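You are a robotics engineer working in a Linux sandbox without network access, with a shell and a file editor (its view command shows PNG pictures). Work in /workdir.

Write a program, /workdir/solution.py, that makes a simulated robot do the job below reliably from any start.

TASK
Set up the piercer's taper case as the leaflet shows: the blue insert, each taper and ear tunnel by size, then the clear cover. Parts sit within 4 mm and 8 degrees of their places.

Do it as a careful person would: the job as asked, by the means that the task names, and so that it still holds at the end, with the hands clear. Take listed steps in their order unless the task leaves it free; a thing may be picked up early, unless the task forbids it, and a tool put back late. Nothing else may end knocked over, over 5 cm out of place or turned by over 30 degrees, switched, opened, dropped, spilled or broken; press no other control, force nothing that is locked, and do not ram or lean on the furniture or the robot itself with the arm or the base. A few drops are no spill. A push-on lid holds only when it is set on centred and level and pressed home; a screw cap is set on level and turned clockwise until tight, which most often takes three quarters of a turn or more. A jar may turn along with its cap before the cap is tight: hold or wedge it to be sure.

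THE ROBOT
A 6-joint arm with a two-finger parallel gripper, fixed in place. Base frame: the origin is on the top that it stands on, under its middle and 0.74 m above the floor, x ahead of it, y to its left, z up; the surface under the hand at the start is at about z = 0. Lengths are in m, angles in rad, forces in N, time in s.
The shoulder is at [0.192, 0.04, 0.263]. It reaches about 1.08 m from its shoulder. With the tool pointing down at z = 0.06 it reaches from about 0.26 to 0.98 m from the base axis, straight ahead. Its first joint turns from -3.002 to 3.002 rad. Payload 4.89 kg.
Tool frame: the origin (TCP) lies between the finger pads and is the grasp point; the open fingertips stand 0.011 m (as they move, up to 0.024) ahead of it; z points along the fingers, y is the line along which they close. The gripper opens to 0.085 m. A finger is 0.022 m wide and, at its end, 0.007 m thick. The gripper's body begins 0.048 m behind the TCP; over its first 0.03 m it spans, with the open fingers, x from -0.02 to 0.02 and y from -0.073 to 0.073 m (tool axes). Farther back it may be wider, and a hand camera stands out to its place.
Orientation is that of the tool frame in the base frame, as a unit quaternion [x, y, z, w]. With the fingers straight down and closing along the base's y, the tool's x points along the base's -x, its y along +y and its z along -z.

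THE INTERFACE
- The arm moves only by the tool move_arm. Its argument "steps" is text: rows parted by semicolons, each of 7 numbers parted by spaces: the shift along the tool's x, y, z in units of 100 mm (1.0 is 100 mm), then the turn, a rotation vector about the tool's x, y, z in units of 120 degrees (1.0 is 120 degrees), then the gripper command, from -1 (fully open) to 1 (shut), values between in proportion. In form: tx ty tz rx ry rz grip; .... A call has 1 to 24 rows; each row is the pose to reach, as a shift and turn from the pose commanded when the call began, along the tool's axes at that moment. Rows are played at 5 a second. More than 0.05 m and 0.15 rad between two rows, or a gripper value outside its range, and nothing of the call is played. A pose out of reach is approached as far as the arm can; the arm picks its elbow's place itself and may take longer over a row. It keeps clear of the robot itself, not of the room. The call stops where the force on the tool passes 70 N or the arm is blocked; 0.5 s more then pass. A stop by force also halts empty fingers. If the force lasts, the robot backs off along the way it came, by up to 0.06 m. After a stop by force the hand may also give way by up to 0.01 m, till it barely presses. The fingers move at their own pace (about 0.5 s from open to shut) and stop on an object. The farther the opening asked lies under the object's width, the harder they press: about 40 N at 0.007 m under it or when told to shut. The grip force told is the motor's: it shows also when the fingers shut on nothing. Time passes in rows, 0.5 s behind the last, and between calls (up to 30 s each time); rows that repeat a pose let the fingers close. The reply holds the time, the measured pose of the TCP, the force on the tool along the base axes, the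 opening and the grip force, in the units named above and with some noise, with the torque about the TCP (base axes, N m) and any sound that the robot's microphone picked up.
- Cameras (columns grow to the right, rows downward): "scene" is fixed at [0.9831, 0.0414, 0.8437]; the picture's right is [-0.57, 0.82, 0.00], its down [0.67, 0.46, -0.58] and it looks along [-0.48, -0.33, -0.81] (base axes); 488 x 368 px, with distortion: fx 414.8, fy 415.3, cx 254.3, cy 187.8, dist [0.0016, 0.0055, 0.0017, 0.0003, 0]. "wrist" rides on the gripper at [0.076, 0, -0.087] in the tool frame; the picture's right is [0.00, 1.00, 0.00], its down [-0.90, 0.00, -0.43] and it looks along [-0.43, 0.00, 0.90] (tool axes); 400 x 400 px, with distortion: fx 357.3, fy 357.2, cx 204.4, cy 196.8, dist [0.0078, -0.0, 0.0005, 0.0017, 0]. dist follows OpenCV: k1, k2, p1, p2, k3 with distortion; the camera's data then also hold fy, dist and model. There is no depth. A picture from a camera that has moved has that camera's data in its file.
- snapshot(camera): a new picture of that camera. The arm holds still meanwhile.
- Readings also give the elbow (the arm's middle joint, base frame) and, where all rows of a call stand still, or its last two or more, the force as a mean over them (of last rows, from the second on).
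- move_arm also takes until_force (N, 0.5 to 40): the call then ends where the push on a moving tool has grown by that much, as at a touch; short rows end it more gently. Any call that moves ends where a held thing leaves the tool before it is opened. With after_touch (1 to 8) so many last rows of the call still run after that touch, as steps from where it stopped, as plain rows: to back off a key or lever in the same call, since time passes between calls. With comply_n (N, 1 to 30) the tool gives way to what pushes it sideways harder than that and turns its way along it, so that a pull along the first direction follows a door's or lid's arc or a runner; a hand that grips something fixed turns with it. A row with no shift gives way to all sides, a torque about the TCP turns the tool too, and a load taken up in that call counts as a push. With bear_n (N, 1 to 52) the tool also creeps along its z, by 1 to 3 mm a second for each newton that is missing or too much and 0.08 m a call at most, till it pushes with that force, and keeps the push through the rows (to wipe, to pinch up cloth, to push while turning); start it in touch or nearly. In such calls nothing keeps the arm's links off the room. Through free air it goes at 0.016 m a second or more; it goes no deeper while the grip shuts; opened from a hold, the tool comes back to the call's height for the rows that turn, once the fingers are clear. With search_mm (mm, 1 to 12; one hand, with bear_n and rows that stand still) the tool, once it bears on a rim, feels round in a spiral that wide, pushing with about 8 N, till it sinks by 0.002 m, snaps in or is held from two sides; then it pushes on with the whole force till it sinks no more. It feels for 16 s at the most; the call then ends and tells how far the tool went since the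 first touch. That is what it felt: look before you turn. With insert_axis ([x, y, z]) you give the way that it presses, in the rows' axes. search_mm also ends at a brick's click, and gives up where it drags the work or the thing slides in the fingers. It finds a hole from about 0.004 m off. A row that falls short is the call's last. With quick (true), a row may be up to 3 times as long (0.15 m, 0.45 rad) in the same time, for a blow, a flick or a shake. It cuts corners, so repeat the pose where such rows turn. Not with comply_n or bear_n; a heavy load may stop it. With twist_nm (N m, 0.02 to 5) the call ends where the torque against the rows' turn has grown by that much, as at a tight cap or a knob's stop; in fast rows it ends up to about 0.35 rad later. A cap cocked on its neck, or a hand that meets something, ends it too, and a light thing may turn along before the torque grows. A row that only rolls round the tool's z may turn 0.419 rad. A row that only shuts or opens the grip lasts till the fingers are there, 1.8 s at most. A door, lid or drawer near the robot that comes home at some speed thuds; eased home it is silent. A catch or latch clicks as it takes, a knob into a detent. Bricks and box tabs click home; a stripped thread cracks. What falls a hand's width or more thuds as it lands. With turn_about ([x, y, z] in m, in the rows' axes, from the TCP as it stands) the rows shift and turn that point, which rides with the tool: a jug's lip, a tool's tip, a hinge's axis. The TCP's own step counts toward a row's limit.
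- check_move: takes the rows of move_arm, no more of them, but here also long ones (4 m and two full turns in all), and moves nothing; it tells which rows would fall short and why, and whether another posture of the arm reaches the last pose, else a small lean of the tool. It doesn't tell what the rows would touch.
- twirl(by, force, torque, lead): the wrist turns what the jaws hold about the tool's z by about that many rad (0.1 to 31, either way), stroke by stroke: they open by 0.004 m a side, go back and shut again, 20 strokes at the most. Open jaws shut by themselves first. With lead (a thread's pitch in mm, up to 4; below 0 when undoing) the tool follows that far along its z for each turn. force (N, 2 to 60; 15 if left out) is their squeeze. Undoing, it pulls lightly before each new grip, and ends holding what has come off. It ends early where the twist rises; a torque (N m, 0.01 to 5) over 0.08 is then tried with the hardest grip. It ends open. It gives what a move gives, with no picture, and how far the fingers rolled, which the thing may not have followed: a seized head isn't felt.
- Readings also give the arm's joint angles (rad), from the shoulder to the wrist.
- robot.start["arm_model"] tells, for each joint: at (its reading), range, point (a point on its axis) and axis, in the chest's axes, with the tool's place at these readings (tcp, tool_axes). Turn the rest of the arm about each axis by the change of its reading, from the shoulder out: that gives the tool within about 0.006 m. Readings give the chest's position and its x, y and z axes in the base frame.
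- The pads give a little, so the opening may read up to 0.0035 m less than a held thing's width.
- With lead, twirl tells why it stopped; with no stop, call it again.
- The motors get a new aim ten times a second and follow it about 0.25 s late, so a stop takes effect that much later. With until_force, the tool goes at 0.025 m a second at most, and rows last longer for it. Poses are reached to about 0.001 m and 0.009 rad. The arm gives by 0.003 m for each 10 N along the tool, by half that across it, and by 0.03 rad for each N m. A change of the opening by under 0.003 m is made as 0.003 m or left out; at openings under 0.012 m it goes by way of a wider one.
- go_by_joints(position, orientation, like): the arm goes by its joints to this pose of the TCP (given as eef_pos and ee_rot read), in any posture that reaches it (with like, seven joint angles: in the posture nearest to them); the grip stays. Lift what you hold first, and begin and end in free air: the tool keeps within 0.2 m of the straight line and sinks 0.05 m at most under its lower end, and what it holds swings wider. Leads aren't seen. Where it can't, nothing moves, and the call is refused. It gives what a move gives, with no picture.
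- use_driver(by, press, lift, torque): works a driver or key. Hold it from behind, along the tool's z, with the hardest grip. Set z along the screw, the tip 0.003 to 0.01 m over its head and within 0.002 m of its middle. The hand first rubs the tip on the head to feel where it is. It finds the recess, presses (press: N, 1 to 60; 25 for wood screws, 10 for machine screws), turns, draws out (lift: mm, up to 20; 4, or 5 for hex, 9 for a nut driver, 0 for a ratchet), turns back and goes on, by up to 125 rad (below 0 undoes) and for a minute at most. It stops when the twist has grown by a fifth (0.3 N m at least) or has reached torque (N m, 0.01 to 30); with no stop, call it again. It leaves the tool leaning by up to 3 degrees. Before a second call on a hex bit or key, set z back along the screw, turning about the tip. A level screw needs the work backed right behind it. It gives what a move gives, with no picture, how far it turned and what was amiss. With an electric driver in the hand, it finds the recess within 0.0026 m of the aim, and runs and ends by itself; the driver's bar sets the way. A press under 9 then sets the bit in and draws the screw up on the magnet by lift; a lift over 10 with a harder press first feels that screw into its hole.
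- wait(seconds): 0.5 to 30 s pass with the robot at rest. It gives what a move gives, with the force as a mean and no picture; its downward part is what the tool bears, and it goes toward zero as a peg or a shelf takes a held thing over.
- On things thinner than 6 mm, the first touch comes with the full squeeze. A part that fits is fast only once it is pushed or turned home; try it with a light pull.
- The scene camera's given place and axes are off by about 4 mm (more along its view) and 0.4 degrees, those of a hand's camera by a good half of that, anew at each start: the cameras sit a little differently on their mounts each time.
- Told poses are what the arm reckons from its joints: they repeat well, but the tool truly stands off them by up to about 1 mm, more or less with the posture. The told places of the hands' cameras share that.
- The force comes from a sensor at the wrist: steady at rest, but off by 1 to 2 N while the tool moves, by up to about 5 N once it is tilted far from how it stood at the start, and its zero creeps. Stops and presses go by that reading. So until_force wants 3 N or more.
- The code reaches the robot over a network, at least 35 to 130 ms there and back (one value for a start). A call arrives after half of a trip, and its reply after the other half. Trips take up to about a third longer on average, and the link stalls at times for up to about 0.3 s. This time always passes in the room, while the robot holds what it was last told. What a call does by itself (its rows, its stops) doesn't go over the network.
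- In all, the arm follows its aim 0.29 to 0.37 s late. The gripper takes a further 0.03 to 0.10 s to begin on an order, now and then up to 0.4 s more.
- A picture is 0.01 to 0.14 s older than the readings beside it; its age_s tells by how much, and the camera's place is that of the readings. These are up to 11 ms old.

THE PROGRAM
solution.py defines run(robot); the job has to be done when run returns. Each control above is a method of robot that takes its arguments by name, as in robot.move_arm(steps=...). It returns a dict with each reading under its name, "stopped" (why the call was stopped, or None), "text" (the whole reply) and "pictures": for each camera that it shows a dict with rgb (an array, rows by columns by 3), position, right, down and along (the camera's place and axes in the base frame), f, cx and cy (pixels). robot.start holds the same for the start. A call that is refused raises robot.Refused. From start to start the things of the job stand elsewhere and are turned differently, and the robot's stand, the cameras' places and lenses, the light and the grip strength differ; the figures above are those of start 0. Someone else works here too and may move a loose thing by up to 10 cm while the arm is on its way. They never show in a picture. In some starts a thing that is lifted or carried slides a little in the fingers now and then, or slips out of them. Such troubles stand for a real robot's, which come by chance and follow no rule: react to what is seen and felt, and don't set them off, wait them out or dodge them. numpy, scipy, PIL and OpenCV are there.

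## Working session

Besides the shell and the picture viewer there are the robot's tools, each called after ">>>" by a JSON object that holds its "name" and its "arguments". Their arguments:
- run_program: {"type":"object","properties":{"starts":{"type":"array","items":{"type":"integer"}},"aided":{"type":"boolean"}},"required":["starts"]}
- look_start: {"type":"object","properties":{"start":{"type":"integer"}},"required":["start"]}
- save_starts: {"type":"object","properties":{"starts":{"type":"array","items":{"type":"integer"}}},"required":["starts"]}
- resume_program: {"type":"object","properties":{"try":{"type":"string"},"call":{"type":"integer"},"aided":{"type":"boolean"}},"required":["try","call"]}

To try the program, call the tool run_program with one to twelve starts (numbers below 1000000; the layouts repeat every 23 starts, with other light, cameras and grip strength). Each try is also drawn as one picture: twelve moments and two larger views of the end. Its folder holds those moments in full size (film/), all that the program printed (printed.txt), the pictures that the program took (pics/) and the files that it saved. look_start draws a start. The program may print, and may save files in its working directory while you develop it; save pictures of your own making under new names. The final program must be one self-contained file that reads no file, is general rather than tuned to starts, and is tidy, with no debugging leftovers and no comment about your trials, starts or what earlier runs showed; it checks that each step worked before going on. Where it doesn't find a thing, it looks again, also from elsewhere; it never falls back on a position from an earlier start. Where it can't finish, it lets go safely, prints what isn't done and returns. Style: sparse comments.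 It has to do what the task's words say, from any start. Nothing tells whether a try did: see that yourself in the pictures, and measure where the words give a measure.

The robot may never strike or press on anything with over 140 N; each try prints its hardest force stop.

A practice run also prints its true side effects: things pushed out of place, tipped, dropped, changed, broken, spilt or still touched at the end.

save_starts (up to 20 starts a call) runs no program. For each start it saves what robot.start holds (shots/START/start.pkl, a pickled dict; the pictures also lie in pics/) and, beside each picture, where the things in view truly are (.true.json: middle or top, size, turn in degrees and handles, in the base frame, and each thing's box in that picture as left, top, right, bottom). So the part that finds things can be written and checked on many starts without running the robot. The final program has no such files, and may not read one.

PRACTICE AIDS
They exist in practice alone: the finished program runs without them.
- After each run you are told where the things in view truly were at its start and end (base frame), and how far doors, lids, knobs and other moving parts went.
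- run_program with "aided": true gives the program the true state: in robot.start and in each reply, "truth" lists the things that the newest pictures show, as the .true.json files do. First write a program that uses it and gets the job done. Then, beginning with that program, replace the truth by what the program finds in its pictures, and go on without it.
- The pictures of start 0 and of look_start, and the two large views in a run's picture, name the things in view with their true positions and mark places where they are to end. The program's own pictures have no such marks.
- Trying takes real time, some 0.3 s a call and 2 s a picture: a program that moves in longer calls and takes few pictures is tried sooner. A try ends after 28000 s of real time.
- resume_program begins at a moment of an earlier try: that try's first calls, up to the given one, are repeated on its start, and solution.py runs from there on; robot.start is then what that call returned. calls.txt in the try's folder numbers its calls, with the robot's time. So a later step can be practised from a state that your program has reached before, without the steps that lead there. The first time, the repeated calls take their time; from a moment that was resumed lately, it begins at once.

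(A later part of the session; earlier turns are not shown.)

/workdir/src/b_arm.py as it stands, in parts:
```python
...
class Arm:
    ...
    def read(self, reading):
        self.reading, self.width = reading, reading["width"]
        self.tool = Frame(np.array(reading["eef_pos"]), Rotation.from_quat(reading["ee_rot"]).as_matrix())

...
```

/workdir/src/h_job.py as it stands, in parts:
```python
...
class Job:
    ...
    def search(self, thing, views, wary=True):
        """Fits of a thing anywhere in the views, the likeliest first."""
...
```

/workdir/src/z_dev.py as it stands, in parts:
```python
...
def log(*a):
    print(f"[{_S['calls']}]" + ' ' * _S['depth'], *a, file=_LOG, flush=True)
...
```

```bash
cd /workdir && grep -v CHECK runs/018_start15/log.txt | awk -F'[][]' '($2>=395 && $2<=490) || ($2>=610 && $2<=640)' | cut -c1-220
```

```text
[395]   released
[404]  track insert True q 0.73 (593.8,-164.8,11.5) yaw 92.0 tilt 0.0 err [-0.2 -0.8 -0.5] true yaw 92.0 tilt 0
[404]  seated 20 mm taper True q 0.63 (590.5,-78.2,46.0) tilt 0 err [-0.5 -0.2  0. ] true tilt 0 off [0.9 0.1 0.4]
[404] install 10 mm ear tunnel t=523.6 cpu=61
[409]  TRUTH cover moved [0.443, -0.464, 0.058] -> [0.504, -0.438, 0.058] tilt 0
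[413]   settle 10 mm ear tunnel q 0.79 (508.6,-282.1,8.0) tilt 0 err [-0.4 -0.1  0. ] true tilt 0
[413]  located 10 mm ear tunnel (508.6,-282.1,8.0) tilt 0 err [-0.4 -0.1  0. ] true tilt 0
[413]  pick 10 mm ear tunnel t=534.4 cpu=61
[413]   chose (508.6,-282.1,25.5) yaw -165 lean 0 gap 12.1
[416]   track 10 mm ear tunnel True q 0.67 (508.9,-281.5,8.0) tilt 0 err [-0.1  0.5  0. ] true tilt 0
[417]   STOP stopped in row 2: the force on the tool passed its limit at 79 N (the readings are from after the stop); the commanded pose is now the measured one | [] F [-4.4, 6.2, 15.9] T [-0.82, -0.03, -0.09]
[417]   TROUBLE in pick : the move ended early (stopped in row 2: the force on the tool passed its limit at 79 N (the readings are from after the stop))
[417] install 10 mm ear tunnel t=538.4 cpu=62
[427]   settle 10 mm ear tunnel q 0.81 (508.7,-281.7,8.0) tilt 0 err [-0.3  0.3  0. ] true tilt 0
[427]  located 10 mm ear tunnel (508.7,-281.7,8.0) tilt 0 err [-0.3  0.3  0. ] true tilt 0
[427]  pick 10 mm ear tunnel t=549.5 cpu=62
[427]   chose (508.7,-281.7,25.5) yaw 15 lean 0 gap 11.8
[430]   track 10 mm ear tunnel True q 0.65 (508.8,-282.1,8.0) tilt 0 err [-0.2 -0.1  0. ] true tilt 0
[431]   STOP stopped in row 2: the force on the tool passed its limit at 73 N (the readings are from after the stop); the commanded pose is now the measured one | [] F [0.8, 1.4, 4.3] T [-0.11, 0.08, 0.02]
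[431]   TROUBLE in pick : the move ended early (stopped in row 2: the force on the tool passed its limit at 73 N (the readings are from after the stop))
[431] install 10 mm ear tunnel t=553.2 cpu=63
[441]   settle 10 mm ear tunnel q 0.81 (508.7,-281.8,8.0) tilt 0 err [-0.3  0.2  0. ] true tilt 0
[441]  located 10 mm ear tunnel (508.7,-281.8,8.0) tilt 0 err [-0.3  0.2  0. ] true tilt 0
[441]  pick 10 mm ear tunnel t=564.3 cpu=63
[441]   chose (508.7,-281.8,25.5) yaw -135 lean 0 gap 12.1
[444]   track 10 mm ear tunnel True q 0.65 (508.8,-281.5,8.0) tilt 0 err [-0.2  0.5  0. ] true tilt 0
[445]   TRUTH cover moved [0.505, -0.441, 0.058] -> [0.505, -0.446, 0.058] tilt 0
[446]   TRUTH cover moved [0.505, -0.446, 0.058] -> [0.505, -0.452, 0.058] tilt 0
[446]   feel False off [-0.2 -0.4  0.2] mrad [-4.5  0.3 -0.5] F [0.4, 0.7, 1.3] T [-0.05, 0.03, 0.05]
[447]   opening 0.0 -> 13.3 35.1
[447]  place 10 mm ear tunnel t=571.5 cpu=64
[447]   chose (641.8,-250.4,29.7) yaw -178 lean -0 gap 6.4
[448]   way (2, 'level 105')
[450]   hold slid 0.0 [ 0.4 -0.  25.7] lean -0.0 w 13.3 (642.8,-250.2,112.6) tilt 0 err [-0.2 -0.2 -0.4] true tilt 0
[450]   track case True q 0.75 (616.0,-162.8,7.0) yaw 92.1 tilt 0.0 err [-0.   0.2  0. ] true yaw 92.0 tilt 0
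[452]   hold slid 0.0 [ 0.4  0.  25.7] lean -0.0 w 13.3 (642.7,-250.3,57.2) tilt 0 err [0.7 0.7 0.2] true tilt 0
[452]   track case True q 0.68 (616.1,-162.3,7.0) yaw 92.0 tilt 0.0 err [0.1 0.7 0. ] true yaw 92.0 tilt 0
[454]   feel False off [-0.1  0.2  0.2] mrad [-6.  -2.4  5.5] F [0.0, -0.2, 1.3] T [0.05, 0.02, 0.03]
[455]   opening 19.3 -> 19.2 0.1
[456]   released
[465]  track case True q 0.73 (615.6,-162.7,7.0) yaw 92.1 tilt 0.0 err [-0.4  0.3  0. ] true yaw 92.0 tilt 0
[465]  seated 10 mm ear tunnel True q 0.75 (642.4,-249.6,11.9) tilt 1 err [-0.6  0.4 -0.1] true tilt 0 off [ 0.3  0.5 -0.1]
[465] install 12 mm ear tunnel t=593.8 cpu=65
[474]   settle 12 mm ear tunnel q 0.77 (496.8,-162.8,10.0) tilt 24 err [-0.2  0.2  0. ] true tilt 25
[474]  located 12 mm ear tunnel (496.8,-162.8,10.0) tilt 24 err [-0.2  0.2  0. ] true tilt 25
[474]  pick 12 mm ear tunnel t=604.1 cpu=65
[474]   chose (496.8,-162.8,31.5) yaw -178 lean 0 gap 14.6
[477]   track 12 mm ear tunnel True q 0.73 (496.4,-162.4,10.0) tilt 24 err [-0.6  0.6  0. ] true tilt 25
[479]   feel False off [-0.  -0.2  0.2] mrad [-2.   2.   0.9] F [0.0, -0.4, 1.0] T [0.07, 0.01, 0.04]
[480]   opening 0.0 -> 15.5 34.7
[480]  chose (580.0,-369.0,27.9) yaw -90 lean -24 gap 15.1
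[481]  way (2, 'level 55')
[482]  TRUTH cover moved [0.505, -0.452, 0.058] -> [0.508, -0.495, 0.058] tilt 0
[482]  STOP stopped in row 18: the force on the tool passed its limit at 93 N (the readings are from after the stop); the commanded pose is now the measured one | [] F [-0.5, 0.2, 6.8] T [-0.25, -0.08, -0.08]
[482]  TROUBLE in set_down : the move ended early (stopped in row 18: the force on the tool passed its limit at 93 N (the readings are from after the stop))
[482] chose (587.8,-355.5,27.9) yaw 30 lean -24 gap 15.1
[483] way (2, 'level 55')
[485] feel True off [-0.3  0.7  1.3] mrad [-0.7  2.9  3.7] F [0.1, -1.1, 0.0] T [0.14, 0.05, -0.03]
[486] opening 21.5 -> 21.7 0.1
[487] released
[487] install 12 mm ear tunnel t=631.1 cpu=70
[610]   released
[619]  track case True q 0.79 (615.1,-163.2,7.0) yaw 92.0 tilt 0.0 err [-0.9 -0.2  0. ] true yaw 92.0 tilt 0
[619]  seated 18 mm ear tunnel True q 0.57 (637.8,-113.3,12.1) tilt 1 err [-0.2 -0.3  0.1] true tilt 0 off [ 0.1 -0.4  0.1]
[619] install 20 mm ear tunnel t=797.1 cpu=80
[628]   settle 20 mm ear tunnel q 0.69 (409.6,-145.8,11.6) tilt 23 err [-0.4  0.2 -0.4] true tilt 21
[628]  located 20 mm ear tunnel (409.6,-145.8,11.6) tilt 23 err [-0.4  0.2 -0.4] true tilt 21
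[628]  pick 20 mm ear tunnel t=808.2 cpu=80
[628]   chose (409.6,-145.8,30.7) yaw -86 lean 0 gap 20.9
[631]   track 20 mm ear tunnel True q 0.50 (409.4,-145.9,11.6) tilt 23 err [-0.6  0.1 -0.4] true tilt 21
[633]   feel False off [-0.5  0.1 -0.1] mrad [-1.4 -1.5 -6.9] F [0.4, -0.5, 0.8] T [0.11, 0.07, 0.01]
[634]   opening 0.0 -> 23.6 34.8
[634]  chose (580.0,-367.3,26.2) yaw -90 lean -23 gap 14.2
[635]  way (3, 'level 55')
[636]  STOP stopped in row 23: the force on the tool passed its limit at 92 N (the readings are from after the stop); the commanded pose is now the measured one | [] F [-0.1, 2.6, 7.0] T [-0.28, 0.07, -0.07]
[636]  TROUBLE in set_down : the move ended early (stopped in row 23: the force on the tool passed its limit at 92 N (the readings are from after the stop))
[636] chose (586.4,-356.3,26.2) yaw 30 lean -23 gap 14.2
[637] way (2, 'level 55')
[638] TRUTH cover moved [0.507, -0.497, 0.058] -> [0.51, -0.501, 0.058] tilt 0
[639] feel True off [ 0.1 -0.2  2. ] mrad [-4.8 -3.4  2.5] F [0.0, -1.0, 0.1] T [0.13, 0.03, -0.04]
[640] opening 29.6 -> 29.5 0.1
```

```bash
cd /workdir && python3 - <<'E'
import glob,re,numpy as np
for d in sorted(glob.glob('runs/01[58]_*')):
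    L=open(d+'/log.txt').read().split('\n'); cur=''; last=None; lastcall=0
    for l in L:
        m=re.search(r'install (.*) t=',l)
        if m: cur=m.group(1)
        if 'opening 0.0 ->' in l: last=cur; lastcall=int(l[1:l.index(']')])
        m=re.search(r'TRUTH (.*) moved (\[.*?\]) -> (\[.*?\]) tilt (\S+)',l)
        if m:
            a,b=np.array(eval(m.group(2))),np.array(eval(m.group(3)))
            if m.group(1)!=last and np.linalg.norm(a-b)>0.008: print(d[5:],l[:l.index(']')+1],'during',cur,'| last held',last,'|',m.group(1),a,b,round(np.linalg.norm(a-b)*1e3),m.group(4))
E
```

```text
015_start2 [415] during 16 mm ear tunnel | last held 20 mm ear tunnel | capsule cup [ 0.005 -0.275  0.014] [ 0.005 -0.19   0.014] 85 0
015_start2 [416] during 16 mm ear tunnel | last held 20 mm ear tunnel | capsule cup [ 0.005 -0.19   0.014] [ 0.005 -0.275  0.014] 85 0
015_start2 [416] during 16 mm ear tunnel | last held 20 mm ear tunnel | capsule cup [ 0.005 -0.275  0.014] [-0.08  -0.275  0.014] 85 0
015_start2 [417] during 16 mm ear tunnel | last held 20 mm ear tunnel | capsule cup [-0.08  -0.275  0.014] [ 0.005 -0.275  0.014] 85 0
015_start2 [417] during 16 mm ear tunnel | last held 20 mm ear tunnel | capsule cup [ 0.005 -0.275  0.014] [ 0.005 -0.19   0.014] 85 0
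015_start2 [418] during 16 mm ear tunnel | last held 20 mm ear tunnel | capsule cup [ 0.005 -0.19   0.014] [ 0.005 -0.275  0.014] 85 0
015_start2 [418] during 16 mm ear tunnel | last held 20 mm ear tunnel | capsule cup [ 0.005 -0.275  0.014] [ 0.005 -0.19   0.014] 85 0
015_start2 [419] during 16 mm ear tunnel | last held 20 mm ear tunnel | capsule cup [ 0.005 -0.19   0.014] [ 0.005 -0.275  0.014] 85 0
015_start2 [419] during 16 mm ear tunnel | last held 20 mm ear tunnel | capsule cup [ 0.005 -0.275  0.014] [ 0.005 -0.19   0.014] 85 0
015_start2 [420] during 16 mm ear tunnel | last held 20 mm ear tunnel | capsule cup [ 0.005 -0.19   0.014] [ 0.005 -0.275  0.014] 85 0
015_start2 [420] during 16 mm ear tunnel | last held 20 mm ear tunnel | capsule cup [ 0.005 -0.275  0.014] [ 0.005 -0.19   0.014] 85 0
015_start2 [421] during 16 mm ear tunnel | last held 20 mm ear tunnel | capsule cup [ 0.005 -0.19   0.014] [ 0.005 -0.275  0.014] 85 0
015_start2 [421] during 16 mm ear tunnel | last held 20 mm ear tunnel | capsule cup [ 0.005 -0.275  0.014] [ 0.005 -0.19   0.014] 85 0
015_start2 [422] during 16 mm ear tunnel | last held 20 mm ear tunnel | capsule cup [ 0.005 -0.19   0.014] [ 0.005 -0.275  0.014] 85 0
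015_start2 [422] during 16 mm ear tunnel | last held 20 mm ear tunnel | capsule cup [ 0.005 -0.275  0.014] [ 0.005 -0.19   0.014] 85 0
015_start2 [423] during 16 mm ear tunnel | last held 20 mm ear tunnel | capsule cup [ 0.005 -0.19   0.014] [ 0.005 -0.275  0.014] 85 0
015_start2 [423] during 16 mm ear tunnel | last held 20 mm ear tunnel | capsule cup [ 0.005 -0.275  0.014] [ 0.005 -0.19   0.014] 85 0
015_start2 [424] during 16 mm ear tunnel | last held 20 mm ear tunnel | capsule cup [ 0.005 -0.19   0.014] [ 0.005 -0.275  0.014] 85 0
015_start2 [425] during 16 mm ear tunnel | last held 20 mm ear tunnel | capsule cup [ 0.005 -0.275  0.014] [-0.08  -0.275  0.014] 85 0
015_start2 [426] during 16 mm ear tunnel | last held 20 mm ear tunnel | capsule cup [-0.08  -0.275  0.014] [ 0.005 -0.275  0.014] 85 0
015_start2 [426] during 16 mm ear tunnel | last held 20 mm ear tunnel | capsule cup [ 0.005 -0.275  0.014] [-0.08  -0.275  0.014] 85 0
015_start2 [427] during 16 mm ear tunnel | last held 20 mm ear tunnel | capsule cup [-0.08  -0.275  0.014] [ 0.005 -0.275  0.014] 85 0
015_start2 [427] during 16 mm ear tunnel | last held 20 mm ear tunnel | capsule cup [ 0.005 -0.275  0.014] [-0.08  -0.275  0.014] 85 0
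015_start2 [428] during 16 mm ear tunnel | last held 20 mm ear tunnel | capsule cup [-0.08  -0.275  0.014] [ 0.005 -0.275  0.014] 85 0
015_start2 [428] during 16 mm ear tunnel | last held 20 mm ear tunnel | capsule cup [ 0.005 -0.275  0.014] [-0.08  -0.275  0.014] 85 0
015_start2 [429] during 16 mm ear tunnel | last held 20 mm ear tunnel | capsule cup [-0.08  -0.275  0.014] [ 0.005 -0.275  0.014] 85 0
015_start2 [429] during 16 mm ear tunnel | last held 20 mm ear tunnel | capsule cup [ 0.005 -0.275  0.014] [-0.08  -0.275  0.014] 85 0
015_start9 [633] during 20 mm ear tunnel | last held 18 mm ear tunnel | 20 mm ear tunnel [ 0.472 -0.015  0.008] [ 0.504 -0.091  0.008] 82 0
015_start9 [634] during 20 mm ear tunnel | last held 18 mm ear tunnel | 20 mm ear tunnel [ 0.504 -0.091  0.008] [ 0.509 -0.102  0.008] 12 0
018_start15 [409] during 10 mm ear tunnel | last held 20 mm taper | cover [ 0.443 -0.464  0.058] [ 0.504 -0.438  0.058] 66 0
018_start15 [482] during 12 mm ear tunnel | last held 12 mm ear tunnel | cover [ 0.505 -0.452  0.058] [ 0.508 -0.495  0.058] 43 0
018_start2 [1307] during 12 mm ear tunnel | last held 10 mm ear tunnel | capsule cup [ 0.005 -0.275  0.014] [ 0.005 -0.19   0.014] 85 0
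018_start2 [1308] during 12 mm ear tunnel | last held 10 mm ear tunnel | capsule cup [ 0.005 -0.19   0.014] [ 0.005 -0.275  0.014] 85 0
018_start2 [1308] during 12 mm ear tunnel | last held 10 mm ear tunnel | capsule cup [ 0.005 -0.275  0.014] [ 0.005 -0.19   0.014] 85 0
018_start2 [1553] during 16 mm ear tunnel | last held 12 mm ear tunnel | capsule cup [ 0.005 -0.19   0.014] [ 0.005 -0.275  0.014] 85 0
018_start2 [1926] during 20 mm ear tunnel | last held 12 mm ear tunnel | capsule cup [ 0.005 -0.275  0.014] [ 0.005 -0.19   0.014] 85 0
018_start2 [1927] during 20 mm ear tunnel | last held 12 mm ear tunnel | capsule cup [ 0.005 -0.19   0.014] [ 0.005 -0.275  0.014] 85 0
018_start2 [1927] during 20 mm ear tunnel | last held 12 mm ear tunnel | capsule cup [ 0.005 -0.275  0.014] [ 0.005 -0.19   0.014] 85 0
018_start2 [2038] during 20 mm ear tunnel | last held 12 mm ear tunnel | capsule cup [ 0.005 -0.19   0.014] [ 0.005 -0.275  0.014] 85 0
018_start2 [2038] during 20 mm ear tunnel | last held 12 mm ear tunnel | capsule cup [ 0.005 -0.275  0.014] [-0.08  -0.275  0.014] 85 0
018_start2 [2039] during 20 mm ear tunnel | last held 12 mm ear tunnel | capsule cup [-0.08  -0.275  0.014] [ 0.005 -0.275  0.014] 85 0
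018_start2 [2039] during 20 mm ear tunnel | last held 12 mm ear tunnel | capsule cup [ 0.005 -0.275  0.014] [-0.08  -0.275  0.014] 85 0
018_start2 [2040] during 20 mm ear tunnel | last held 12 mm ear tunnel | capsule cup [-0.08  -0.275  0.014] [ 0.005 -0.275  0.014] 85 0
018_start2 [2040] during 20 mm ear tunnel | last held 12 mm ear tunnel | capsule cup [ 0.005 -0.275  0.014] [-0.08  -0.275  0.014] 85 0
018_start2 [2041] during 20 mm ear tunnel | last held 12 mm ear tunnel | capsule cup [-0.08  -0.275  0.014] [ 0.005 -0.275  0.014] 85 0
018_start2 [2045] during 20 mm ear tunnel | last held 12 mm ear tunnel | capsule cup [ 0.005 -0.275  0.014] [ 0.005 -0.19   0.014] 85 0
018_start2 [2046] during 20 mm ear tunnel | last held 12 mm ear tunnel | capsule cup [ 0.005 -0.19   0.014] [ 0.005 -0.275  0.014] 85 0
018_start2 [2046] during 20 mm ear tunnel | last held 12 mm ear tunnel | capsule cup [ 0.005 -0.275  0.014] [ 0.005 -0.19   0.014] 85 0
018_start2 [2047] during 20 mm ear tunnel | last held 12 mm ear tunnel | capsule cup [ 0.005 -0.19   0.014] [ 0.005 -0.275  0.014] 85 0
018_start2 [2047] during 20 mm ear tunnel | last held 12 mm ear tunnel | capsule cup [ 0.005 -0.275  0.014] [ 0.005 -0.19   0.014] 85 0
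018_start2 [2048] during 20 mm ear tunnel | last held 12 mm ear tunnel | capsule cup [ 0.005 -0.19   0.014] [ 0.005 -0.275  0.014] 85 0
018_start2 [2048] during 20 mm ear tunnel | last held 12 mm ear tunnel | capsule cup [ 0.005 -0.275  0.014] [ 0.005 -0.19   0.014] 85 0
018_start2 [2049] during 20 mm ear tunnel | last held 12 mm ear tunnel | capsule cup [ 0.005 -0.19   0.014] [ 0.005 -0.275  0.014] 85 0
018_start2 [2049] during 20 mm ear tunnel | last held 12 mm ear tunnel | capsule cup [ 0.005 -0.275  0.014] [ 0.005 -0.19   0.014] 85 0
018_start2 [2050] during 20 mm ear tunnel | last held 12 mm ear tunnel | capsule cup [ 0.005 -0.19   0.014] [ 0.005 -0.275  0.014] 85 0
018_start2 [2050] during 20 mm ear tunnel | last held 12 mm ear tunnel | capsule cup [ 0.005 -0.275  0.014] [ 0.005 -0.19   0.014] 85 0
018_start2 [2051] during 20 mm ear tunnel | last held 12 mm ear tunnel | capsule cup [ 0.005 -0.19   0.014] [ 0.005 -0.275  0.014] 85 0
018_start2 [2051] during 20 mm ear tunnel | last held 12 mm ear tunnel | capsule cup [ 0.005 -0.275  0.014] [ 0.005 -0.19   0.014] 85 0
018_start2 [2052] during 20 mm ear tunnel | last held 12 mm ear tunnel | capsule cup [ 0.005 -0.19   0.014] [ 0.005 -0.275  0.014] 85 0
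018_start2 [2052] during 20 mm ear tunnel | last held 12 mm ear tunnel | capsule cup [ 0.005 -0.275  0.014] [ 0.005 -0.19   0.014] 85 0
018_start2 [2053] during 20 mm ear tunnel | last held 12 mm ear tunnel | capsule cup [ 0.005 -0.19   0.014] [ 0.005 -0.275  0.014] 85 0
018_start2 [2053] during 20 mm ear tunnel | last held 12 mm ear tunnel | capsule cup [ 0.005 -0.275  0.014] [ 0.005 -0.19   0.014] 85 0
018_start2 [2054] during 20 mm ear tunnel | last held 12 mm ear tunnel | capsule cup [ 0.005 -0.19   0.014] [ 0.005 -0.275  0.014] 85 0
018_start2 [2054] during 20 mm ear tunnel | last held 12 mm ear tunnel | capsule cup [ 0.005 -0.275  0.014] [ 0.005 -0.19   0.014] 85 0
018_start2 [2055] during 20 mm ear tunnel | last held 12 mm ear tunnel | capsule cup [ 0.005 -0.19   0.014] [ 0.005 -0.275  0.014] 85 0
018_start2 [2055] during 20 mm ear tunnel | last held 12 mm ear tunnel | capsule cup [ 0.005 -0.275  0.014] [ 0.005 -0.19   0.014] 85 0
018_start2 [2056] during 20 mm ear tunnel | last held 12 mm ear tunnel | capsule cup [ 0.005 -0.19   0.014] [ 0.005 -0.275  0.014] 85 0
018_start2 [2056] during 20 mm ear tunnel | last held 12 mm ear tunnel | capsule cup [ 0.005 -0.275  0.014] [ 0.005 -0.19   0.014] 85 0
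018_start2 [2057] during 20 mm ear tunnel | last held 12 mm ear tunnel | capsule cup [ 0.005 -0.19   0.014] [ 0.005 -0.275  0.014] 85 0
018_start2 [2057] during 20 mm ear tunnel | last held 12 mm ear tunnel | capsule cup [ 0.005 -0.275  0.014] [ 0.005 -0.19   0.014] 85 0
018_start2 [2058] during 20 mm ear tunnel | last held 12 mm ear tunnel | capsule cup [ 0.005 -0.19   0.014] [ 0.005 -0.275  0.014] 85 0
018_start2 [2058] during 20 mm ear tunnel | last held 12 mm ear tunnel | capsule cup [ 0.005 -0.275  0.014] [ 0.005 -0.19   0.014] 85 0
018_start2 [2059] during 20 mm ear tunnel | last held 12 mm ear tunnel | capsule cup [ 0.005 -0.19   0.014] [ 0.005 -0.275  0.014] 85 0
018_start2 [2059] during 20 mm ear tunnel | last held 12 mm ear tunnel | capsule cup [ 0.005 -0.275  0.014] [ 0.005 -0.19   0.014] 85 0
018_start2 [2060] during 20 mm ear tunnel | last held 12 mm ear tunnel | capsule cup [ 0.005 -0.19   0.014] [ 0.005 -0.275  0.014] 85 0
018_start2 [2060] during 20 mm ear tunnel | last held 12 mm ear tunnel | capsule cup [ 0.005 -0.275  0.014] [ 0.005 -0.19   0.014] 85 0
018_start2 [2061] during 20 mm ear tunnel | last held 12 mm ear tunnel | capsule cup [ 0.005 -0.19   0.014] [ 0.005 -0.275  0.014] 85 0
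018_start2 [2061] during 20 mm ear tunnel | last held 12 mm ear tunnel | capsule cup [ 0.005 -0.275  0.014] [ 0.005 -0.19   0.014] 85 0
018_start2 [2062] during 20 mm ear tunnel | last held 12 mm ear tunnel | capsule cup [ 0.005 -0.19   0.014] [ 0.005 -0.275  0.014] 85 0
018_start2 [2062] during 20 mm ear tunnel | last held 12 mm ear tunnel | capsule cup [ 0.005 -0.275  0.014] [ 0.005 -0.19   0.014] 85 0
018_start2 [2063] during 20 mm ear tunnel | last held 12 mm ear tunnel | capsule cup [ 0.005 -0.19   0.014] [ 0.005 -0.275  0.014] 85 0
018_start2 [2063] during 20 mm ear tunnel | last held 12 mm ear tunnel | capsule cup [ 0.005 -0.275  0.014] [ 0.005 -0.19   0.014] 85 0
018_start2 [2064] during 20 mm ear tunnel | last held 12 mm ear tunnel | capsule cup [ 0.005 -0.19   0.014] [ 0.005 -0.275  0.014] 85 0
018_start2 [2064] during 20 mm ear tunnel | last held 12 mm ear tunnel | capsule cup [ 0.005 -0.275  0.014] [ 0.005 -0.19   0.014] 85 0
018_start2 [2065] during 20 mm ear tunnel | last held 12 mm ear tunnel | capsule cup [ 0.005 -0.19   0.014] [ 0.005 -0.275  0.014] 85 0
018_start2 [2065] during 20 mm ear tunnel | last held 12 mm ear tunnel | capsule cup [ 0.005 -0.275  0.014] [ 0.005 -0.19   0.014] 85 0
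018_start2 [2066] during 20 mm ear tunnel | last held 12 mm ear tunnel | capsule cup [ 0.005 -0.19   0.014] [ 0.005 -0.275  0.014] 85 0
018_start2 [2066] during 20 mm ear tunnel | last held 12 mm ear tunnel | capsule cup [ 0.005 -0.275  0.014] [ 0.005 -0.19   0.014] 85 0
018_start2 [2067] during 20 mm ear tunnel | last held 12 mm ear tunnel | capsule cup [ 0.005 -0.19   0.014] [ 0.005 -0.275  0.014] 85 0
018_start2 [2067] during 20 mm ear tunnel | last held 12 mm ear tunnel | capsule cup [ 0.005 -0.275  0.014] [ 0.005 -0.19   0.014] 85 0
018_start2 [2068] during 20 mm ear tunnel | last held 12 mm ear tunnel | capsule cup [ 0.005 -0.19   0.014] [ 0.005 -0.275  0.014] 85 0
018_start2 [2068] during 20 mm ear tunnel | last held 12 mm ear tunnel | capsule cup [ 0.005 -0.275  0.014] [ 0.005 -0.19   0.014] 85 0
018_start2 [2069] during 20 mm ear tunnel | last held 12 mm ear tunnel | capsule cup [ 0.005 -0.19   0.014] [ 0.005 -0.275  0.014] 85 0
018_start2 [2069] during 20 mm ear tunnel | last held 12 mm ear tunnel | capsule cup [ 0.005 -0.275  0.014] [ 0.005 -0.19   0.014] 85 0
018_start2 [2070] during 20 mm ear tunnel | last held 12 mm ear tunnel | capsule cup [ 0.005 -0.19   0.014] [ 0.005 -0.275  0.014] 85 0
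018_start2 [2070] during 20 mm ear tunnel | last held 12 mm ear tunnel | capsule cup [ 0.005 -0.275  0.014] [ 0.005 -0.19   0.014] 85 0
018_start2 [2071] during 20 mm ear tunnel | last held 12 mm ear tunnel | capsule cup [ 0.005 -0.19   0.014] [ 0.005 -0.275  0.014] 85 0
018_start2 [2071] during 20 mm ear tunnel | last held 12 mm ear tunnel | capsule cup [ 0.005 -0.275  0.014] [ 0.005 -0.19   0.014] 85 0
018_start2 [2072] during 20 mm ear tunnel | last held 12 mm ear tunnel | capsule cup [ 0.005 -0.19   0.014] [ 0.005 -0.275  0.014] 85 0
018_start2 [2072] during 20 mm ear tunnel | last held 12 mm ear tunnel | capsule cup [ 0.005 -0.275  0.014] [ 0.005 -0.19   0.014] 85 0
018_start2 [2073] during 20 mm ear tunnel | last held 12 mm ear tunnel | capsule cup [ 0.005 -0.19   0.014] [ 0.005 -0.275  0.014] 85 0
018_start2 [2073] during 20 mm ear tunnel | last held 12 mm ear tunnel | capsule cup [ 0.005 -0.275  0.014] [ 0.005 -0.19   0.014] 85 0
018_start2 [2074] during 20 mm ear tunnel | last held 12 mm ear tunnel | capsule cup [ 0.005 -0.19   0.014] [ 0.005 -0.275  0.014] 85 0
018_start2 [2074] during 20 mm ear tunnel | last held 12 mm ear tunnel | capsule cup [ 0.005 -0.275  0.014] [ 0.005 -0.19   0.014] 85 0
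018_start2 [2075] during 20 mm ear tunnel | last held 12 mm ear tunnel | capsule cup [ 0.005 -0.19   0.014] [ 0.005 -0.275  0.014] 85 0
018_start2 [2075] during 20 mm ear tunnel | last held 12 mm ear tunnel | capsule cup [ 0.005 -0.275  0.014] [ 0.005 -0.19   0.014] 85 0
018_start2 [2076] during 20 mm ear tunnel | last held 12 mm ear tunnel | capsule cup [ 0.005 -0.19   0.014] [ 0.005 -0.275  0.014] 85 0
018_start2 [2076] during 20 mm ear tunnel | last held 12 mm ear tunnel | capsule cup [ 0.005 -0.275  0.014] [ 0.005 -0.19   0.014] 85 0
018_start2 [2077] during 20 mm ear tunnel | last held 12 mm ear tunnel | capsule cup [ 0.005 -0.19   0.014] [ 0.005 -0.275  0.014] 85 0
018_start2 [2077] during 20 mm ear tunnel | last held 12 mm ear tunnel | capsule cup [ 0.005 -0.275  0.014] [ 0.005 -0.19   0.014] 85 0
018_start2 [2078] during 20 mm ear tunnel | last held 12 mm ear tunnel | capsule cup [ 0.005 -0.19   0.014] [ 0.005 -0.275  0.014] 85 0
< truncated lines 112-150 >
....005 -0.19   0.014] 85 0
018_start2 [2098] during 20 mm ear tunnel | last held 12 mm ear tunnel | capsule cup [ 0.005 -0.19   0.014] [ 0.005 -0.275  0.014] 85 0
018_start2 [2098] during 20 mm ear tunnel | last held 12 mm ear tunnel | capsule cup [ 0.005 -0.275  0.014] [ 0.005 -0.19   0.014] 85 0
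018_start2 [2099] during 20 mm ear tunnel | last held 12 mm ear tunnel | capsule cup [ 0.005 -0.19   0.014] [ 0.005 -0.275  0.014] 85 0
018_start2 [2099] during 20 mm ear tunnel | last held 12 mm ear tunnel | capsule cup [ 0.005 -0.275  0.014] [ 0.005 -0.19   0.014] 85 0
018_start2 [2100] during 20 mm ear tunnel | last held 12 mm ear tunnel | capsule cup [ 0.005 -0.19   0.014] [ 0.005 -0.275  0.014] 85 0
018_start2 [2100] during 20 mm ear tunnel | last held 12 mm ear tunnel | capsule cup [ 0.005 -0.275  0.014] [ 0.005 -0.19   0.014] 85 0
018_start2 [2101] during 20 mm ear tunnel | last held 12 mm ear tunnel | capsule cup [ 0.005 -0.19   0.014] [ 0.005 -0.275  0.014] 85 0
018_start2 [2101] during 20 mm ear tunnel | last held 12 mm ear tunnel | capsule cup [ 0.005 -0.275  0.014] [ 0.005 -0.19   0.014] 85 0
018_start2 [2102] during 20 mm ear tunnel | last held 12 mm ear tunnel | capsule cup [ 0.005 -0.19   0.014] [ 0.005 -0.275  0.014] 85 0
018_start2 [2102] during 20 mm ear tunnel | last held 12 mm ear tunnel | capsule cup [ 0.005 -0.275  0.014] [ 0.005 -0.19   0.014] 85 0
018_start2 [2103] during 20 mm ear tunnel | last held 12 mm ear tunnel | capsule cup [ 0.005 -0.19   0.014] [ 0.005 -0.275  0.014] 85 0
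018_start2 [2103] during 20 mm ear tunnel | last held 12 mm ear tunnel | capsule cup [ 0.005 -0.275  0.014] [ 0.005 -0.19   0.014] 85 0
018_start2 [2104] during 20 mm ear tunnel | last held 12 mm ear tunnel | capsule cup [ 0.005 -0.19   0.014] [ 0.005 -0.275  0.014] 85 0
018_start2 [2104] during 20 mm ear tunnel | last held 12 mm ear tunnel | capsule cup [ 0.005 -0.275  0.014] [ 0.005 -0.19   0.014] 85 0
018_start2 [2105] during 20 mm ear tunnel | last held 12 mm ear tunnel | capsule cup [ 0.005 -0.19   0.014] [ 0.005 -0.275  0.014] 85 0
018_start2 [2105] during 20 mm ear tunnel | last held 12 mm ear tunnel | capsule cup [ 0.005 -0.275  0.014] [ 0.005 -0.19   0.014] 85 0
018_start2 [2106] during 20 mm ear tunnel | last held 12 mm ear tunnel | capsule cup [ 0.005 -0.19   0.014] [ 0.005 -0.275  0.014] 85 0
018_start2 [2106] during 20 mm ear tunnel | last held 12 mm ear tunnel | capsule cup [ 0.005 -0.275  0.014] [ 0.005 -0.19   0.014] 85 0
018_start2 [2107] during 20 mm ear tunnel | last held 12 mm ear tunnel | capsule cup [ 0.005 -0.19   0.014] [ 0.005 -0.275  0.014] 85 0
018_start2 [2107] during 20 mm ear tunnel | last held 12 mm ear tunnel | capsule cup [ 0.005 -0.275  0.014] [ 0.005 -0.19   0.014] 85 0
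018_start2 [2108] during 20 mm ear tunnel | last held 12 mm ear tunnel | capsule cup [ 0.005 -0.19   0.014] [ 0.005 -0.275  0.014] 85 0
018_start2 [2108] during 20 mm ear tunnel | last held 12 mm ear tunnel | capsule cup [ 0.005 -0.275  0.014] [ 0.005 -0.19   0.014] 85 0
018_start2 [2109] during 20 mm ear tunnel | last held 12 mm ear tunnel | capsule cup [ 0.005 -0.19   0.014] [ 0.005 -0.275  0.014] 85 0
018_start2 [2109] during 20 mm ear tunnel | last held 12 mm ear tunnel | capsule cup [ 0.005 -0.275  0.014] [ 0.005 -0.19   0.014] 85 0
018_start2 [2110] during 20 mm ear tunnel | last held 12 mm ear tunnel | capsule cup [ 0.005 -0.19   0.014] [ 0.005 -0.275  0.014] 85 0
018_start2 [2110] during 20 mm ear tunnel | last held 12 mm ear tunnel | capsule cup [ 0.005 -0.275  0.014] [ 0.005 -0.19   0.014] 85 0
018_start2 [2111] during 20 mm ear tunnel | last held 12 mm ear tunnel | capsule cup [ 0.005 -0.19   0.014] [ 0.005 -0.275  0.014] 85 0
018_start2 [2111] during 20 mm ear tunnel | last held 12 mm ear tunnel | capsule cup [ 0.005 -0.275  0.014] [ 0.005 -0.19   0.014] 85 0
018_start2 [2112] during 20 mm ear tunnel | last held 12 mm ear tunnel | capsule cup [ 0.005 -0.19   0.014] [ 0.005 -0.275  0.014] 85 0
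018_start2 [2112] during 20 mm ear tunnel | last held 12 mm ear tunnel | capsule cup [ 0.005 -0.275  0.014] [ 0.005 -0.19   0.014] 85 0
018_start2 [2113] during 20 mm ear tunnel | last held 12 mm ear tunnel | capsule cup [ 0.005 -0.19   0.014] [ 0.005 -0.275  0.014] 85 0
018_start2 [2113] during 20 mm ear tunnel | last held 12 mm ear tunnel | capsule cup [ 0.005 -0.275  0.014] [ 0.005 -0.19   0.014] 85 0
018_start2 [2114] during 20 mm ear tunnel | last held 12 mm ear tunnel | capsule cup [ 0.005 -0.19   0.014] [ 0.005 -0.275  0.014] 85 0
018_start2 [2114] during 20 mm ear tunnel | last held 12 mm ear tunnel | capsule cup [ 0.005 -0.275  0.014] [ 0.005 -0.19   0.014] 85 0
018_start2 [2115] during 20 mm ear tunnel | last held 12 mm ear tunnel | capsule cup [ 0.005 -0.19   0.014] [ 0.005 -0.275  0.014] 85 0
018_start2 [2115] during 20 mm ear tunnel | last held 12 mm ear tunnel | capsule cup [ 0.005 -0.275  0.014] [ 0.005 -0.19   0.014] 85 0
018_start2 [2116] during 20 mm ear tunnel | last held 12 mm ear tunnel | capsule cup [ 0.005 -0.19   0.014] [ 0.005 -0.275  0.014] 85 0
018_start2 [2116] during 20 mm ear tunnel | last held 12 mm ear tunnel | capsule cup [ 0.005 -0.275  0.014] [ 0.005 -0.19   0.014] 85 0
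018_start2 [2117] during 20 mm ear tunnel | last held 12 mm ear tunnel | capsule cup [ 0.005 -0.19   0.014] [ 0.005 -0.275  0.014] 85 0
018_start2 [2117] during 20 mm ear tunnel | last held 12 mm ear tunnel | capsule cup [ 0.005 -0.275  0.014] [ 0.005 -0.19   0.014] 85 0
018_start2 [2118] during 20 mm ear tunnel | last held 12 mm ear tunnel | capsule cup [ 0.005 -0.19   0.014] [ 0.005 -0.275  0.014] 85 0
018_start2 [2118] during 20 mm ear tunnel | last held 12 mm ear tunnel | capsule cup [ 0.005 -0.275  0.014] [ 0.005 -0.19   0.014] 85 0
018_start2 [2165] during 20 mm ear tunnel | last held 20 mm ear tunnel | capsule cup [ 0.005 -0.19   0.014] [ 0.005 -0.275  0.014] 85 0
018_start2 [2235] during 20 mm ear tunnel | last held 20 mm ear tunnel | capsule cup [ 0.005 -0.275  0.014] [ 0.005 -0.19   0.014] 85 0
018_start2 [2236] during 20 mm ear tunnel | last held 20 mm ear tunnel | capsule cup [ 0.005 -0.19   0.014] [ 0.005 -0.275  0.014] 85 0
018_start2 [2236] during 20 mm ear tunnel | last held 20 mm ear tunnel | capsule cup [ 0.005 -0.275  0.014] [ 0.005 -0.19   0.014] 85 0
018_start2 [2319] during 20 mm ear tunnel | last held 20 mm ear tunnel | rack [ 0.953 -0.256  0.009] [ 0.56  -0.134  0.106] 423 0
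018_start2 [2321] during 20 mm ear tunnel | last held 20 mm ear tunnel | rack [ 0.56  -0.134  0.106] [ 0.559 -0.139  0.073] 33 39
018_start2 [2323] during 20 mm ear tunnel | last held 20 mm ear tunnel | rack [ 0.559 -0.139  0.073] [ 0.579 -0.135  0.07 ] 21 37
018_start2 [2340] during 10 mm ear tunnel | last held 20 mm ear tunnel | 18 mm ear tunnel [ 0.641 -0.18   0.012] [ 0.641 -0.188  0.012] 8 0
018_start2 [2340] during 10 mm ear tunnel | last held 20 mm ear tunnel | 20 mm taper [ 0.606 -0.228  0.046] [ 0.607 -0.237  0.046] 9 0
018_start2 [2363] during 10 mm ear tunnel | last held 10 mm ear tunnel | 16 mm ear tunnel [ 0.677 -0.179  0.012] [ 0.677 -0.187  0.012] 8 0
018_start2 [2638] during 20 mm ear tunnel | last held 10 mm ear tunnel | capsule cup [ 0.005 -0.19   0.014] [ 0.005 -0.275  0.014] 85 0
018_start2 [2639] during 20 mm ear tunnel | last held 10 mm ear tunnel | capsule cup [ 0.005 -0.275  0.014] [ 0.005 -0.19   0.014] 85 0
018_start2 [2639] during 20 mm ear tunnel | last held 10 mm ear tunnel | capsule cup [ 0.005 -0.19   0.014] [ 0.005 -0.275  0.014] 85 0
018_start2 [2641] during 20 mm ear tunnel | last held 10 mm ear tunnel | capsule cup [ 0.005 -0.275  0.014] [ 0.005 -0.19   0.014] 85 0
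018_start2 [2641] during 20 mm ear tunnel | last held 10 mm ear tunnel | capsule cup [ 0.005 -0.19   0.014] [-0.08  -0.275  0.014] 120 0
018_start2 [2642] during 20 mm ear tunnel | last held 10 mm ear tunnel | capsule cup [-0.08  -0.275  0.014] [ 0.005 -0.275  0.014] 85 0
018_start2 [2646] during 20 mm ear tunnel | last held 10 mm ear tunnel | capsule cup [ 0.005 -0.275  0.014] [ 0.005 -0.19   0.014] 85 0
018_start2 [2647] during 20 mm ear tunnel | last held 10 mm ear tunnel | capsule cup [ 0.005 -0.19   0.014] [ 0.005 -0.275  0.014] 85 0
018_start2 [2647] during 20 mm ear tunnel | last held 10 mm ear tunnel | capsule cup [ 0.005 -0.275  0.014] [ 0.005 -0.19   0.014] 85 0
018_start2 [2738] during 20 mm ear tunnel | last held 10 mm ear tunnel | capsule cup [ 0.005 -0.19   0.014] [ 0.005 -0.275  0.014] 85 0
018_start2 [2807] during 20 mm ear tunnel | last held 10 mm ear tunnel | capsule cup [ 0.005 -0.275  0.014] [ 0.005 -0.19   0.014] 85 0
018_start2 [2808] during 20 mm ear tunnel | last held 10 mm ear tunnel | capsule cup [ 0.005 -0.19   0.014] [ 0.005 -0.275  0.014] 85 0
018_start2 [2808] during 20 mm ear tunnel | last held 10 mm ear tunnel | capsule cup [ 0.005 -0.275  0.014] [ 0.005 -0.19   0.014] 85 0
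018_start2 [2918] during 20 mm ear tunnel | last held 10 mm ear tunnel | capsule cup [ 0.005 -0.19   0.014] [ 0.005 -0.275  0.014] 85 0
018_start2 [3353] during 20 mm ear tunnel | last held 10 mm ear tunnel | capsule cup [ 0.005 -0.275  0.014] [ 0.005 -0.19   0.014] 85 0
018_start2 [3354] during 20 mm ear tunnel | last held 10 mm ear tunnel | capsule cup [ 0.005 -0.19   0.014] [ 0.005 -0.275  0.014] 85 0
018_start2 [3354] during 20 mm ear tunnel | last held 10 mm ear tunnel | capsule cup [ 0.005 -0.275  0.014] [ 0.005 -0.19   0.014] 85 0
018_start2 [3356] during 20 mm ear tunnel | last held 10 mm ear tunnel | capsule cup [ 0.005 -0.19   0.014] [ 0.005 -0.275  0.014] 85 0
018_start2 [3356] during 20 mm ear tunnel | last held 10 mm ear tunnel | capsule cup [ 0.005 -0.275  0.014] [ 0.005 -0.19   0.014] 85 0
018_start2 [3357] during 20 mm ear tunnel | last held 10 mm ear tunnel | capsule cup [ 0.005 -0.19   0.014] [ 0.005 -0.275  0.014] 85 0
018_start2 [3474] during 20 mm ear tunnel | last held 10 mm ear tunnel | capsule cup [ 0.005 -0.275  0.014] [-0.08  -0.275  0.014] 85 0
018_start2 [3980] during 20 mm ear tunnel | last held 10 mm ear tunnel | rack [ 0.579 -0.147  0.069] [ 0.572 -0.151  0.065] 9 32
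018_start2 [4206] during 20 mm ear tunnel | last held 20 mm ear tunnel | capsule cup [-0.08  -0.275  0.014] [ 0.005 -0.275  0.014] 85 0
018_start2 [4206] during 20 mm ear tunnel | last held 20 mm ear tunnel | capsule cup [ 0.005 -0.275  0.014] [-0.08  -0.275  0.014] 85 0
018_start2 [4207] during 20 mm ear tunnel | last held 20 mm ear tunnel | capsule cup [-0.08  -0.275  0.014] [ 0.005 -0.275  0.014] 85 0
018_start2 [4207] during 20 mm ear tunnel | last held 20 mm ear tunnel | capsule cup [ 0.005 -0.275  0.014] [ 0.005 -0.19   0.014] 85 0
018_start2 [4208] during 20 mm ear tunnel | last held 20 mm ear tunnel | capsule cup [ 0.005 -0.19   0.014] [ 0.005 -0.275  0.014] 85 0
018_start2 [4208] during 20 mm ear tunnel | last held 20 mm ear tunnel | capsule cup [ 0.005 -0.275  0.014] [ 0.005 -0.19   0.014] 85 0
018_start2 [4209] during 20 mm ear tunnel | last held 20 mm ear tunnel | capsule cup [ 0.005 -0.19   0.014] [ 0.005 -0.275  0.014] 85 0
018_start2 [4209] during 20 mm ear tunnel | last held 20 mm ear tunnel | capsule cup [ 0.005 -0.275  0.014] [ 0.005 -0.19   0.014] 85 0
018_start2 [4210] during 20 mm ear tunnel | last held 20 mm ear tunnel | capsule cup [ 0.005 -0.19   0.014] [ 0.005 -0.275  0.014] 85 0
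018_start2 [4214] during 20 mm ear tunnel | last held 20 mm ear tunnel | capsule cup [ 0.005 -0.275  0.014] [ 0.005 -0.19   0.014] 85 0
018_start2 [4215] during 20 mm ear tunnel | last held 20 mm ear tunnel | capsule cup [ 0.005 -0.19   0.014] [ 0.005 -0.275  0.014] 85 0
018_start2 [4215] during 20 mm ear tunnel | last held 20 mm ear tunnel | capsule cup [ 0.005 -0.275  0.014] [ 0.005 -0.19   0.014] 85 0
018_start2 [4216] during 20 mm ear tunnel | last held 20 mm ear tunnel | capsule cup [ 0.005 -0.19   0.014] [ 0.005 -0.275  0.014] 85 0
018_start2 [4216] during 20 mm ear tunnel | last held 20 mm ear tunnel | capsule cup [ 0.005 -0.275  0.014] [ 0.005 -0.19   0.014] 85 0
018_start2 [4217] during 20 mm ear tunnel | last held 20 mm ear tunnel | capsule cup [ 0.005 -0.19   0.014] [ 0.005 -0.275  0.014] 85 0
018_start2 [4217] during 20 mm ear tunnel | last held 20 mm ear tunnel | capsule cup [ 0.005 -0.275  0.014] [ 0.005 -0.19   0.014] 85 0
018_start2 [4218] during 20 mm ear tunnel | last held 20 mm ear tunnel | capsule cup [ 0.005 -0.19   0.014] [ 0.005 -0.275  0.014] 85 0
018_start2 [4218] during 20 mm ear tunnel | last held 20 mm ear tunnel | capsule cup [ 0.005 -0.275  0.014] [ 0.005 -0.19   0.014] 85 0
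018_start2 [4219] during 20 mm ear tunnel | last held 20 mm ear tunnel | capsule cup [ 0.005 -0.19   0.014] [ 0.005 -0.275  0.014] 85 0
018_start2 [4219] during 20 mm ear tunnel | last held 20 mm ear tunnel | capsule cup [ 0.005 -0.275  0.014] [ 0.005 -0.19   0.014] 85 0
018_start2 [4220] during 20 mm ear tunnel | last held 20 mm ear tunnel | capsule cup [ 0.005 -0.19   0.014] [ 0.005 -0.275  0.014] 85 0
018_start2 [4220] during 20 mm ear tunnel | last held 20 mm ear tunnel | capsule cup [ 0.005 -0.275  0.014] [ 0.005 -0.19   0.014] 85 0
018_start2 [4221] during 20 mm ear tunnel | last held 20 mm ear tunnel | capsule cup [ 0.005 -0.19   0.014] [ 0.005 -0.275  0.014] 85 0
018_start2 [4221] during 20 mm ear tunnel | last held 20 mm ear tunnel | capsule cup [ 0.005 -0.275  0.014] [ 0.005 -0.19   0.014] 85 0
018_start2 [4222] during 20 mm ear tunnel | last held 20 mm ear tunnel | capsule cup [ 0.005 -0.19   0.014] [ 0.005 -0.275  0.014] 85 0
018_start2 [4222] during 20 mm ear tunnel | last held 20 mm ear tunnel | capsule cup [ 0.005 -0.275  0.014] [ 0.005 -0.19   0.014] 85 0
018_start2 [4223] during 20 mm ear tunnel | last held 20 mm ear tunnel | capsule cup [ 0.005 -0.19   0.014] [ 0.005 -0.275  0.014] 85 0
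018_start2 [4223] during 20 mm ear tunnel | last held 20 mm ear tunnel | capsule cup [ 0.005 -0.275  0.014] [ 0.005 -0.19   0.014] 85 0
018_start2 [4224] during 20 mm ear tunnel | last held 20 mm ear tunnel | capsule cup [ 0.005 -0.19   0.014] [ 0.005 -0.275  0.014] 85 0
018_start2 [4224] during 20 mm ear tunnel | last held 20 mm ear tunnel | capsule cup [ 0.005 -0.275  0.014] [ 0.005 -0.19   0.014] 85 0
018_start2 [4244] during 20 mm ear tunnel | last held 20 mm ear tunnel | capsule cup [ 0.005 -0.19   0.014] [ 0.005 -0.275  0.014] 85 0
018_start2 [4310] during 20 mm ear tunnel | last held 20 mm ear tunnel | capsule cup [ 0.005 -0.275  0.014] [ 0.005 -0.19   0.014] 85 0
018_start2 [4310] during 20 mm ear tunnel | last held 20 mm ear tunnel | capsule cup [ 0.005 -0.19   0.014] [ 0.005 -0.275  0.014] 85 0
018_start2 [4311] during 20 mm ear tunnel | last held 20 mm ear tunnel | capsule cup [ 0.005 -0.275  0.014] [ 0.005 -0.19   0.014] 85 0
018_start2 [4311] during 20 mm ear tunnel | last held 20 mm ear tunnel | capsule cup [ 0.005 -0.19   0.014] [ 0.005 -0.275  0.014] 85 0
018_start21 [90] during insert | last held None | insert [ 0.595 -0.347  0.008] [ 0.659 -0.36   0.008] 65 0
```

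```bash
cd /workdir && grep -v "CHECK\|way None" runs/018_start2/log.txt | awk -F'[][]' '($2>=1400 && $2<=1900)' | grep -v " settle \|search" | cut -c1-200 | head -90
```

```text
[1466]  survey t=1477.7 cpu=157
[1508]  located 14 mm ear tunnel (712.7,-174.7,12.0) tilt 0 err [ 0.7 -0.7  0. ] true tilt 0
[1508]  pick 14 mm ear tunnel t=1520.5 cpu=161
[1508]   chose (711.8,-171.4,31.5) yaw -75 lean 15 gap 2.2
[1511]   track 14 mm ear tunnel True q 0.56 (712.7,-175.2,12.0) tilt 0 err [ 0.7 -1.2  0. ] true tilt 0
[1513]   feel True off [0.2 0.1 7.4] mrad [2.5 4.5 1.1] F [1.1, 0.0, 0.6] T [0.03, 0.15, -0.01]
[1513]   TROUBLE in pick : something is in the way at the 14 mm ear tunnel
[1513] install 14 mm ear tunnel t=1531.6 cpu=167
[1523]  track case True q 0.71 (691.5,-198.7,7.0) yaw -179.8 tilt 0.0 err [ 0.5 -0.7  0. ] true yaw -180.0 tilt 0
[1523]  seated 14 mm ear tunnel True q 0.58 (713.2,-174.6,12.0) tilt 4 err [ 1.2 -0.6 -0. ] true tilt 0 off [-0.3  0.  -0. ]
[1523] install 16 mm ear tunnel t=1543.5 cpu=167
[1550]  survey t=1578.8 cpu=170
[1553]   TRUTH capsule cup moved [0.005, -0.19, 0.014] -> [0.005, -0.275, 0.014] tilt 0
[1619]  survey t=1650.8 cpu=177
[1661]  located 16 mm ear tunnel (679.1,-174.9,12.0) tilt 0 err [ 0.1 -0.9  0. ] true tilt 0
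[1661]  pick 16 mm ear tunnel t=1692.2 cpu=181
[1661]   chose (678.9,-173.8,30.2) yaw 105 lean -5 gap 0.6
[1664]   track 16 mm ear tunnel True q 0.58 (679.2,-173.9,12.0) tilt 0 err [0.2 0.1 0. ] true tilt 0
[1666]   feel True off [0.3 0.2 7.8] mrad [3.5 3.2 7.8] F [0.1, 0.5, 0.3] T [-0.1, -0.01, 0.0]
[1666]   TROUBLE in pick : something is in the way at the 16 mm ear tunnel
[1666] install 16 mm ear tunnel t=1704.0 cpu=187
[1676]  track case True q 0.65 (691.5,-198.7,7.0) yaw -179.7 tilt 0.0 err [ 0.5 -0.7  0. ] true yaw -180.0 tilt 0
[1676]  seated 16 mm ear tunnel True q 0.62 (679.2,-174.7,12.1) tilt 2 err [ 0.2 -0.7  0.1] true tilt 0 off [-1.1 -0.1  0.1]
[1676] install 18 mm ear tunnel t=1715.6 cpu=188
[1703]  survey t=1736.6 cpu=189
[1781]  survey t=1760.4 cpu=192
[1823]  located 18 mm ear tunnel (642.9,-174.9,12.0) tilt 0 err [ 0.9 -0.9  0. ] true tilt 0
[1823]  pick 18 mm ear tunnel t=1803.4 cpu=197
[1823]   chose (642.3,-172.7,30.8) yaw 105 lean -10 gap 1.2
[1826]   track 18 mm ear tunnel True q 0.40 (642.4,-174.0,12.0) tilt 0 err [0.4 0.  0. ] true tilt 0
[1828]   feel True off [ 0.9 -0.3  7.2] mrad [-6.9  3.  -9.3] F [0.1, -0.2, 0.1] T [0.04, 0.01, 0.01]
[1828]   TROUBLE in pick : something is in the way at the 18 mm ear tunnel
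[1828] install 18 mm ear tunnel t=1816.4 cpu=205
[1838]  track case True q 0.69 (691.6,-198.6,7.0) yaw -179.8 tilt 0.0 err [ 0.6 -0.6  0. ] true yaw -180.0 tilt 0
[1838]  seated 18 mm ear tunnel True q 0.53 (642.9,-174.7,12.2) tilt 2 err [ 0.9 -0.7  0.2] true tilt 0 off [-0.6 -0.2  0.2]
[1838] install 20 mm ear tunnel t=1827.9 cpu=205
[1874]  located 20 mm ear tunnel (824.4,-231.6,14.5) tilt 92 err [219.4 -57.6   2.5] true tilt 0
[1874]  pick 20 mm ear tunnel t=1861.2 cpu=209
[1874]   chose (821.1,-231.6,30.0) yaw -0 lean 15 gap 1.0
[1877]   track 20 mm ear tunnel False q 0.15 (824.4,-231.6,14.5) tilt 92 err [219.4 -57.6   2.5] true tilt 0
[1877]   TROUBLE in pick : the 20 mm ear tunnel is no longer where it was
[1877] install 20 mm ear tunnel t=1866.0 cpu=209
```

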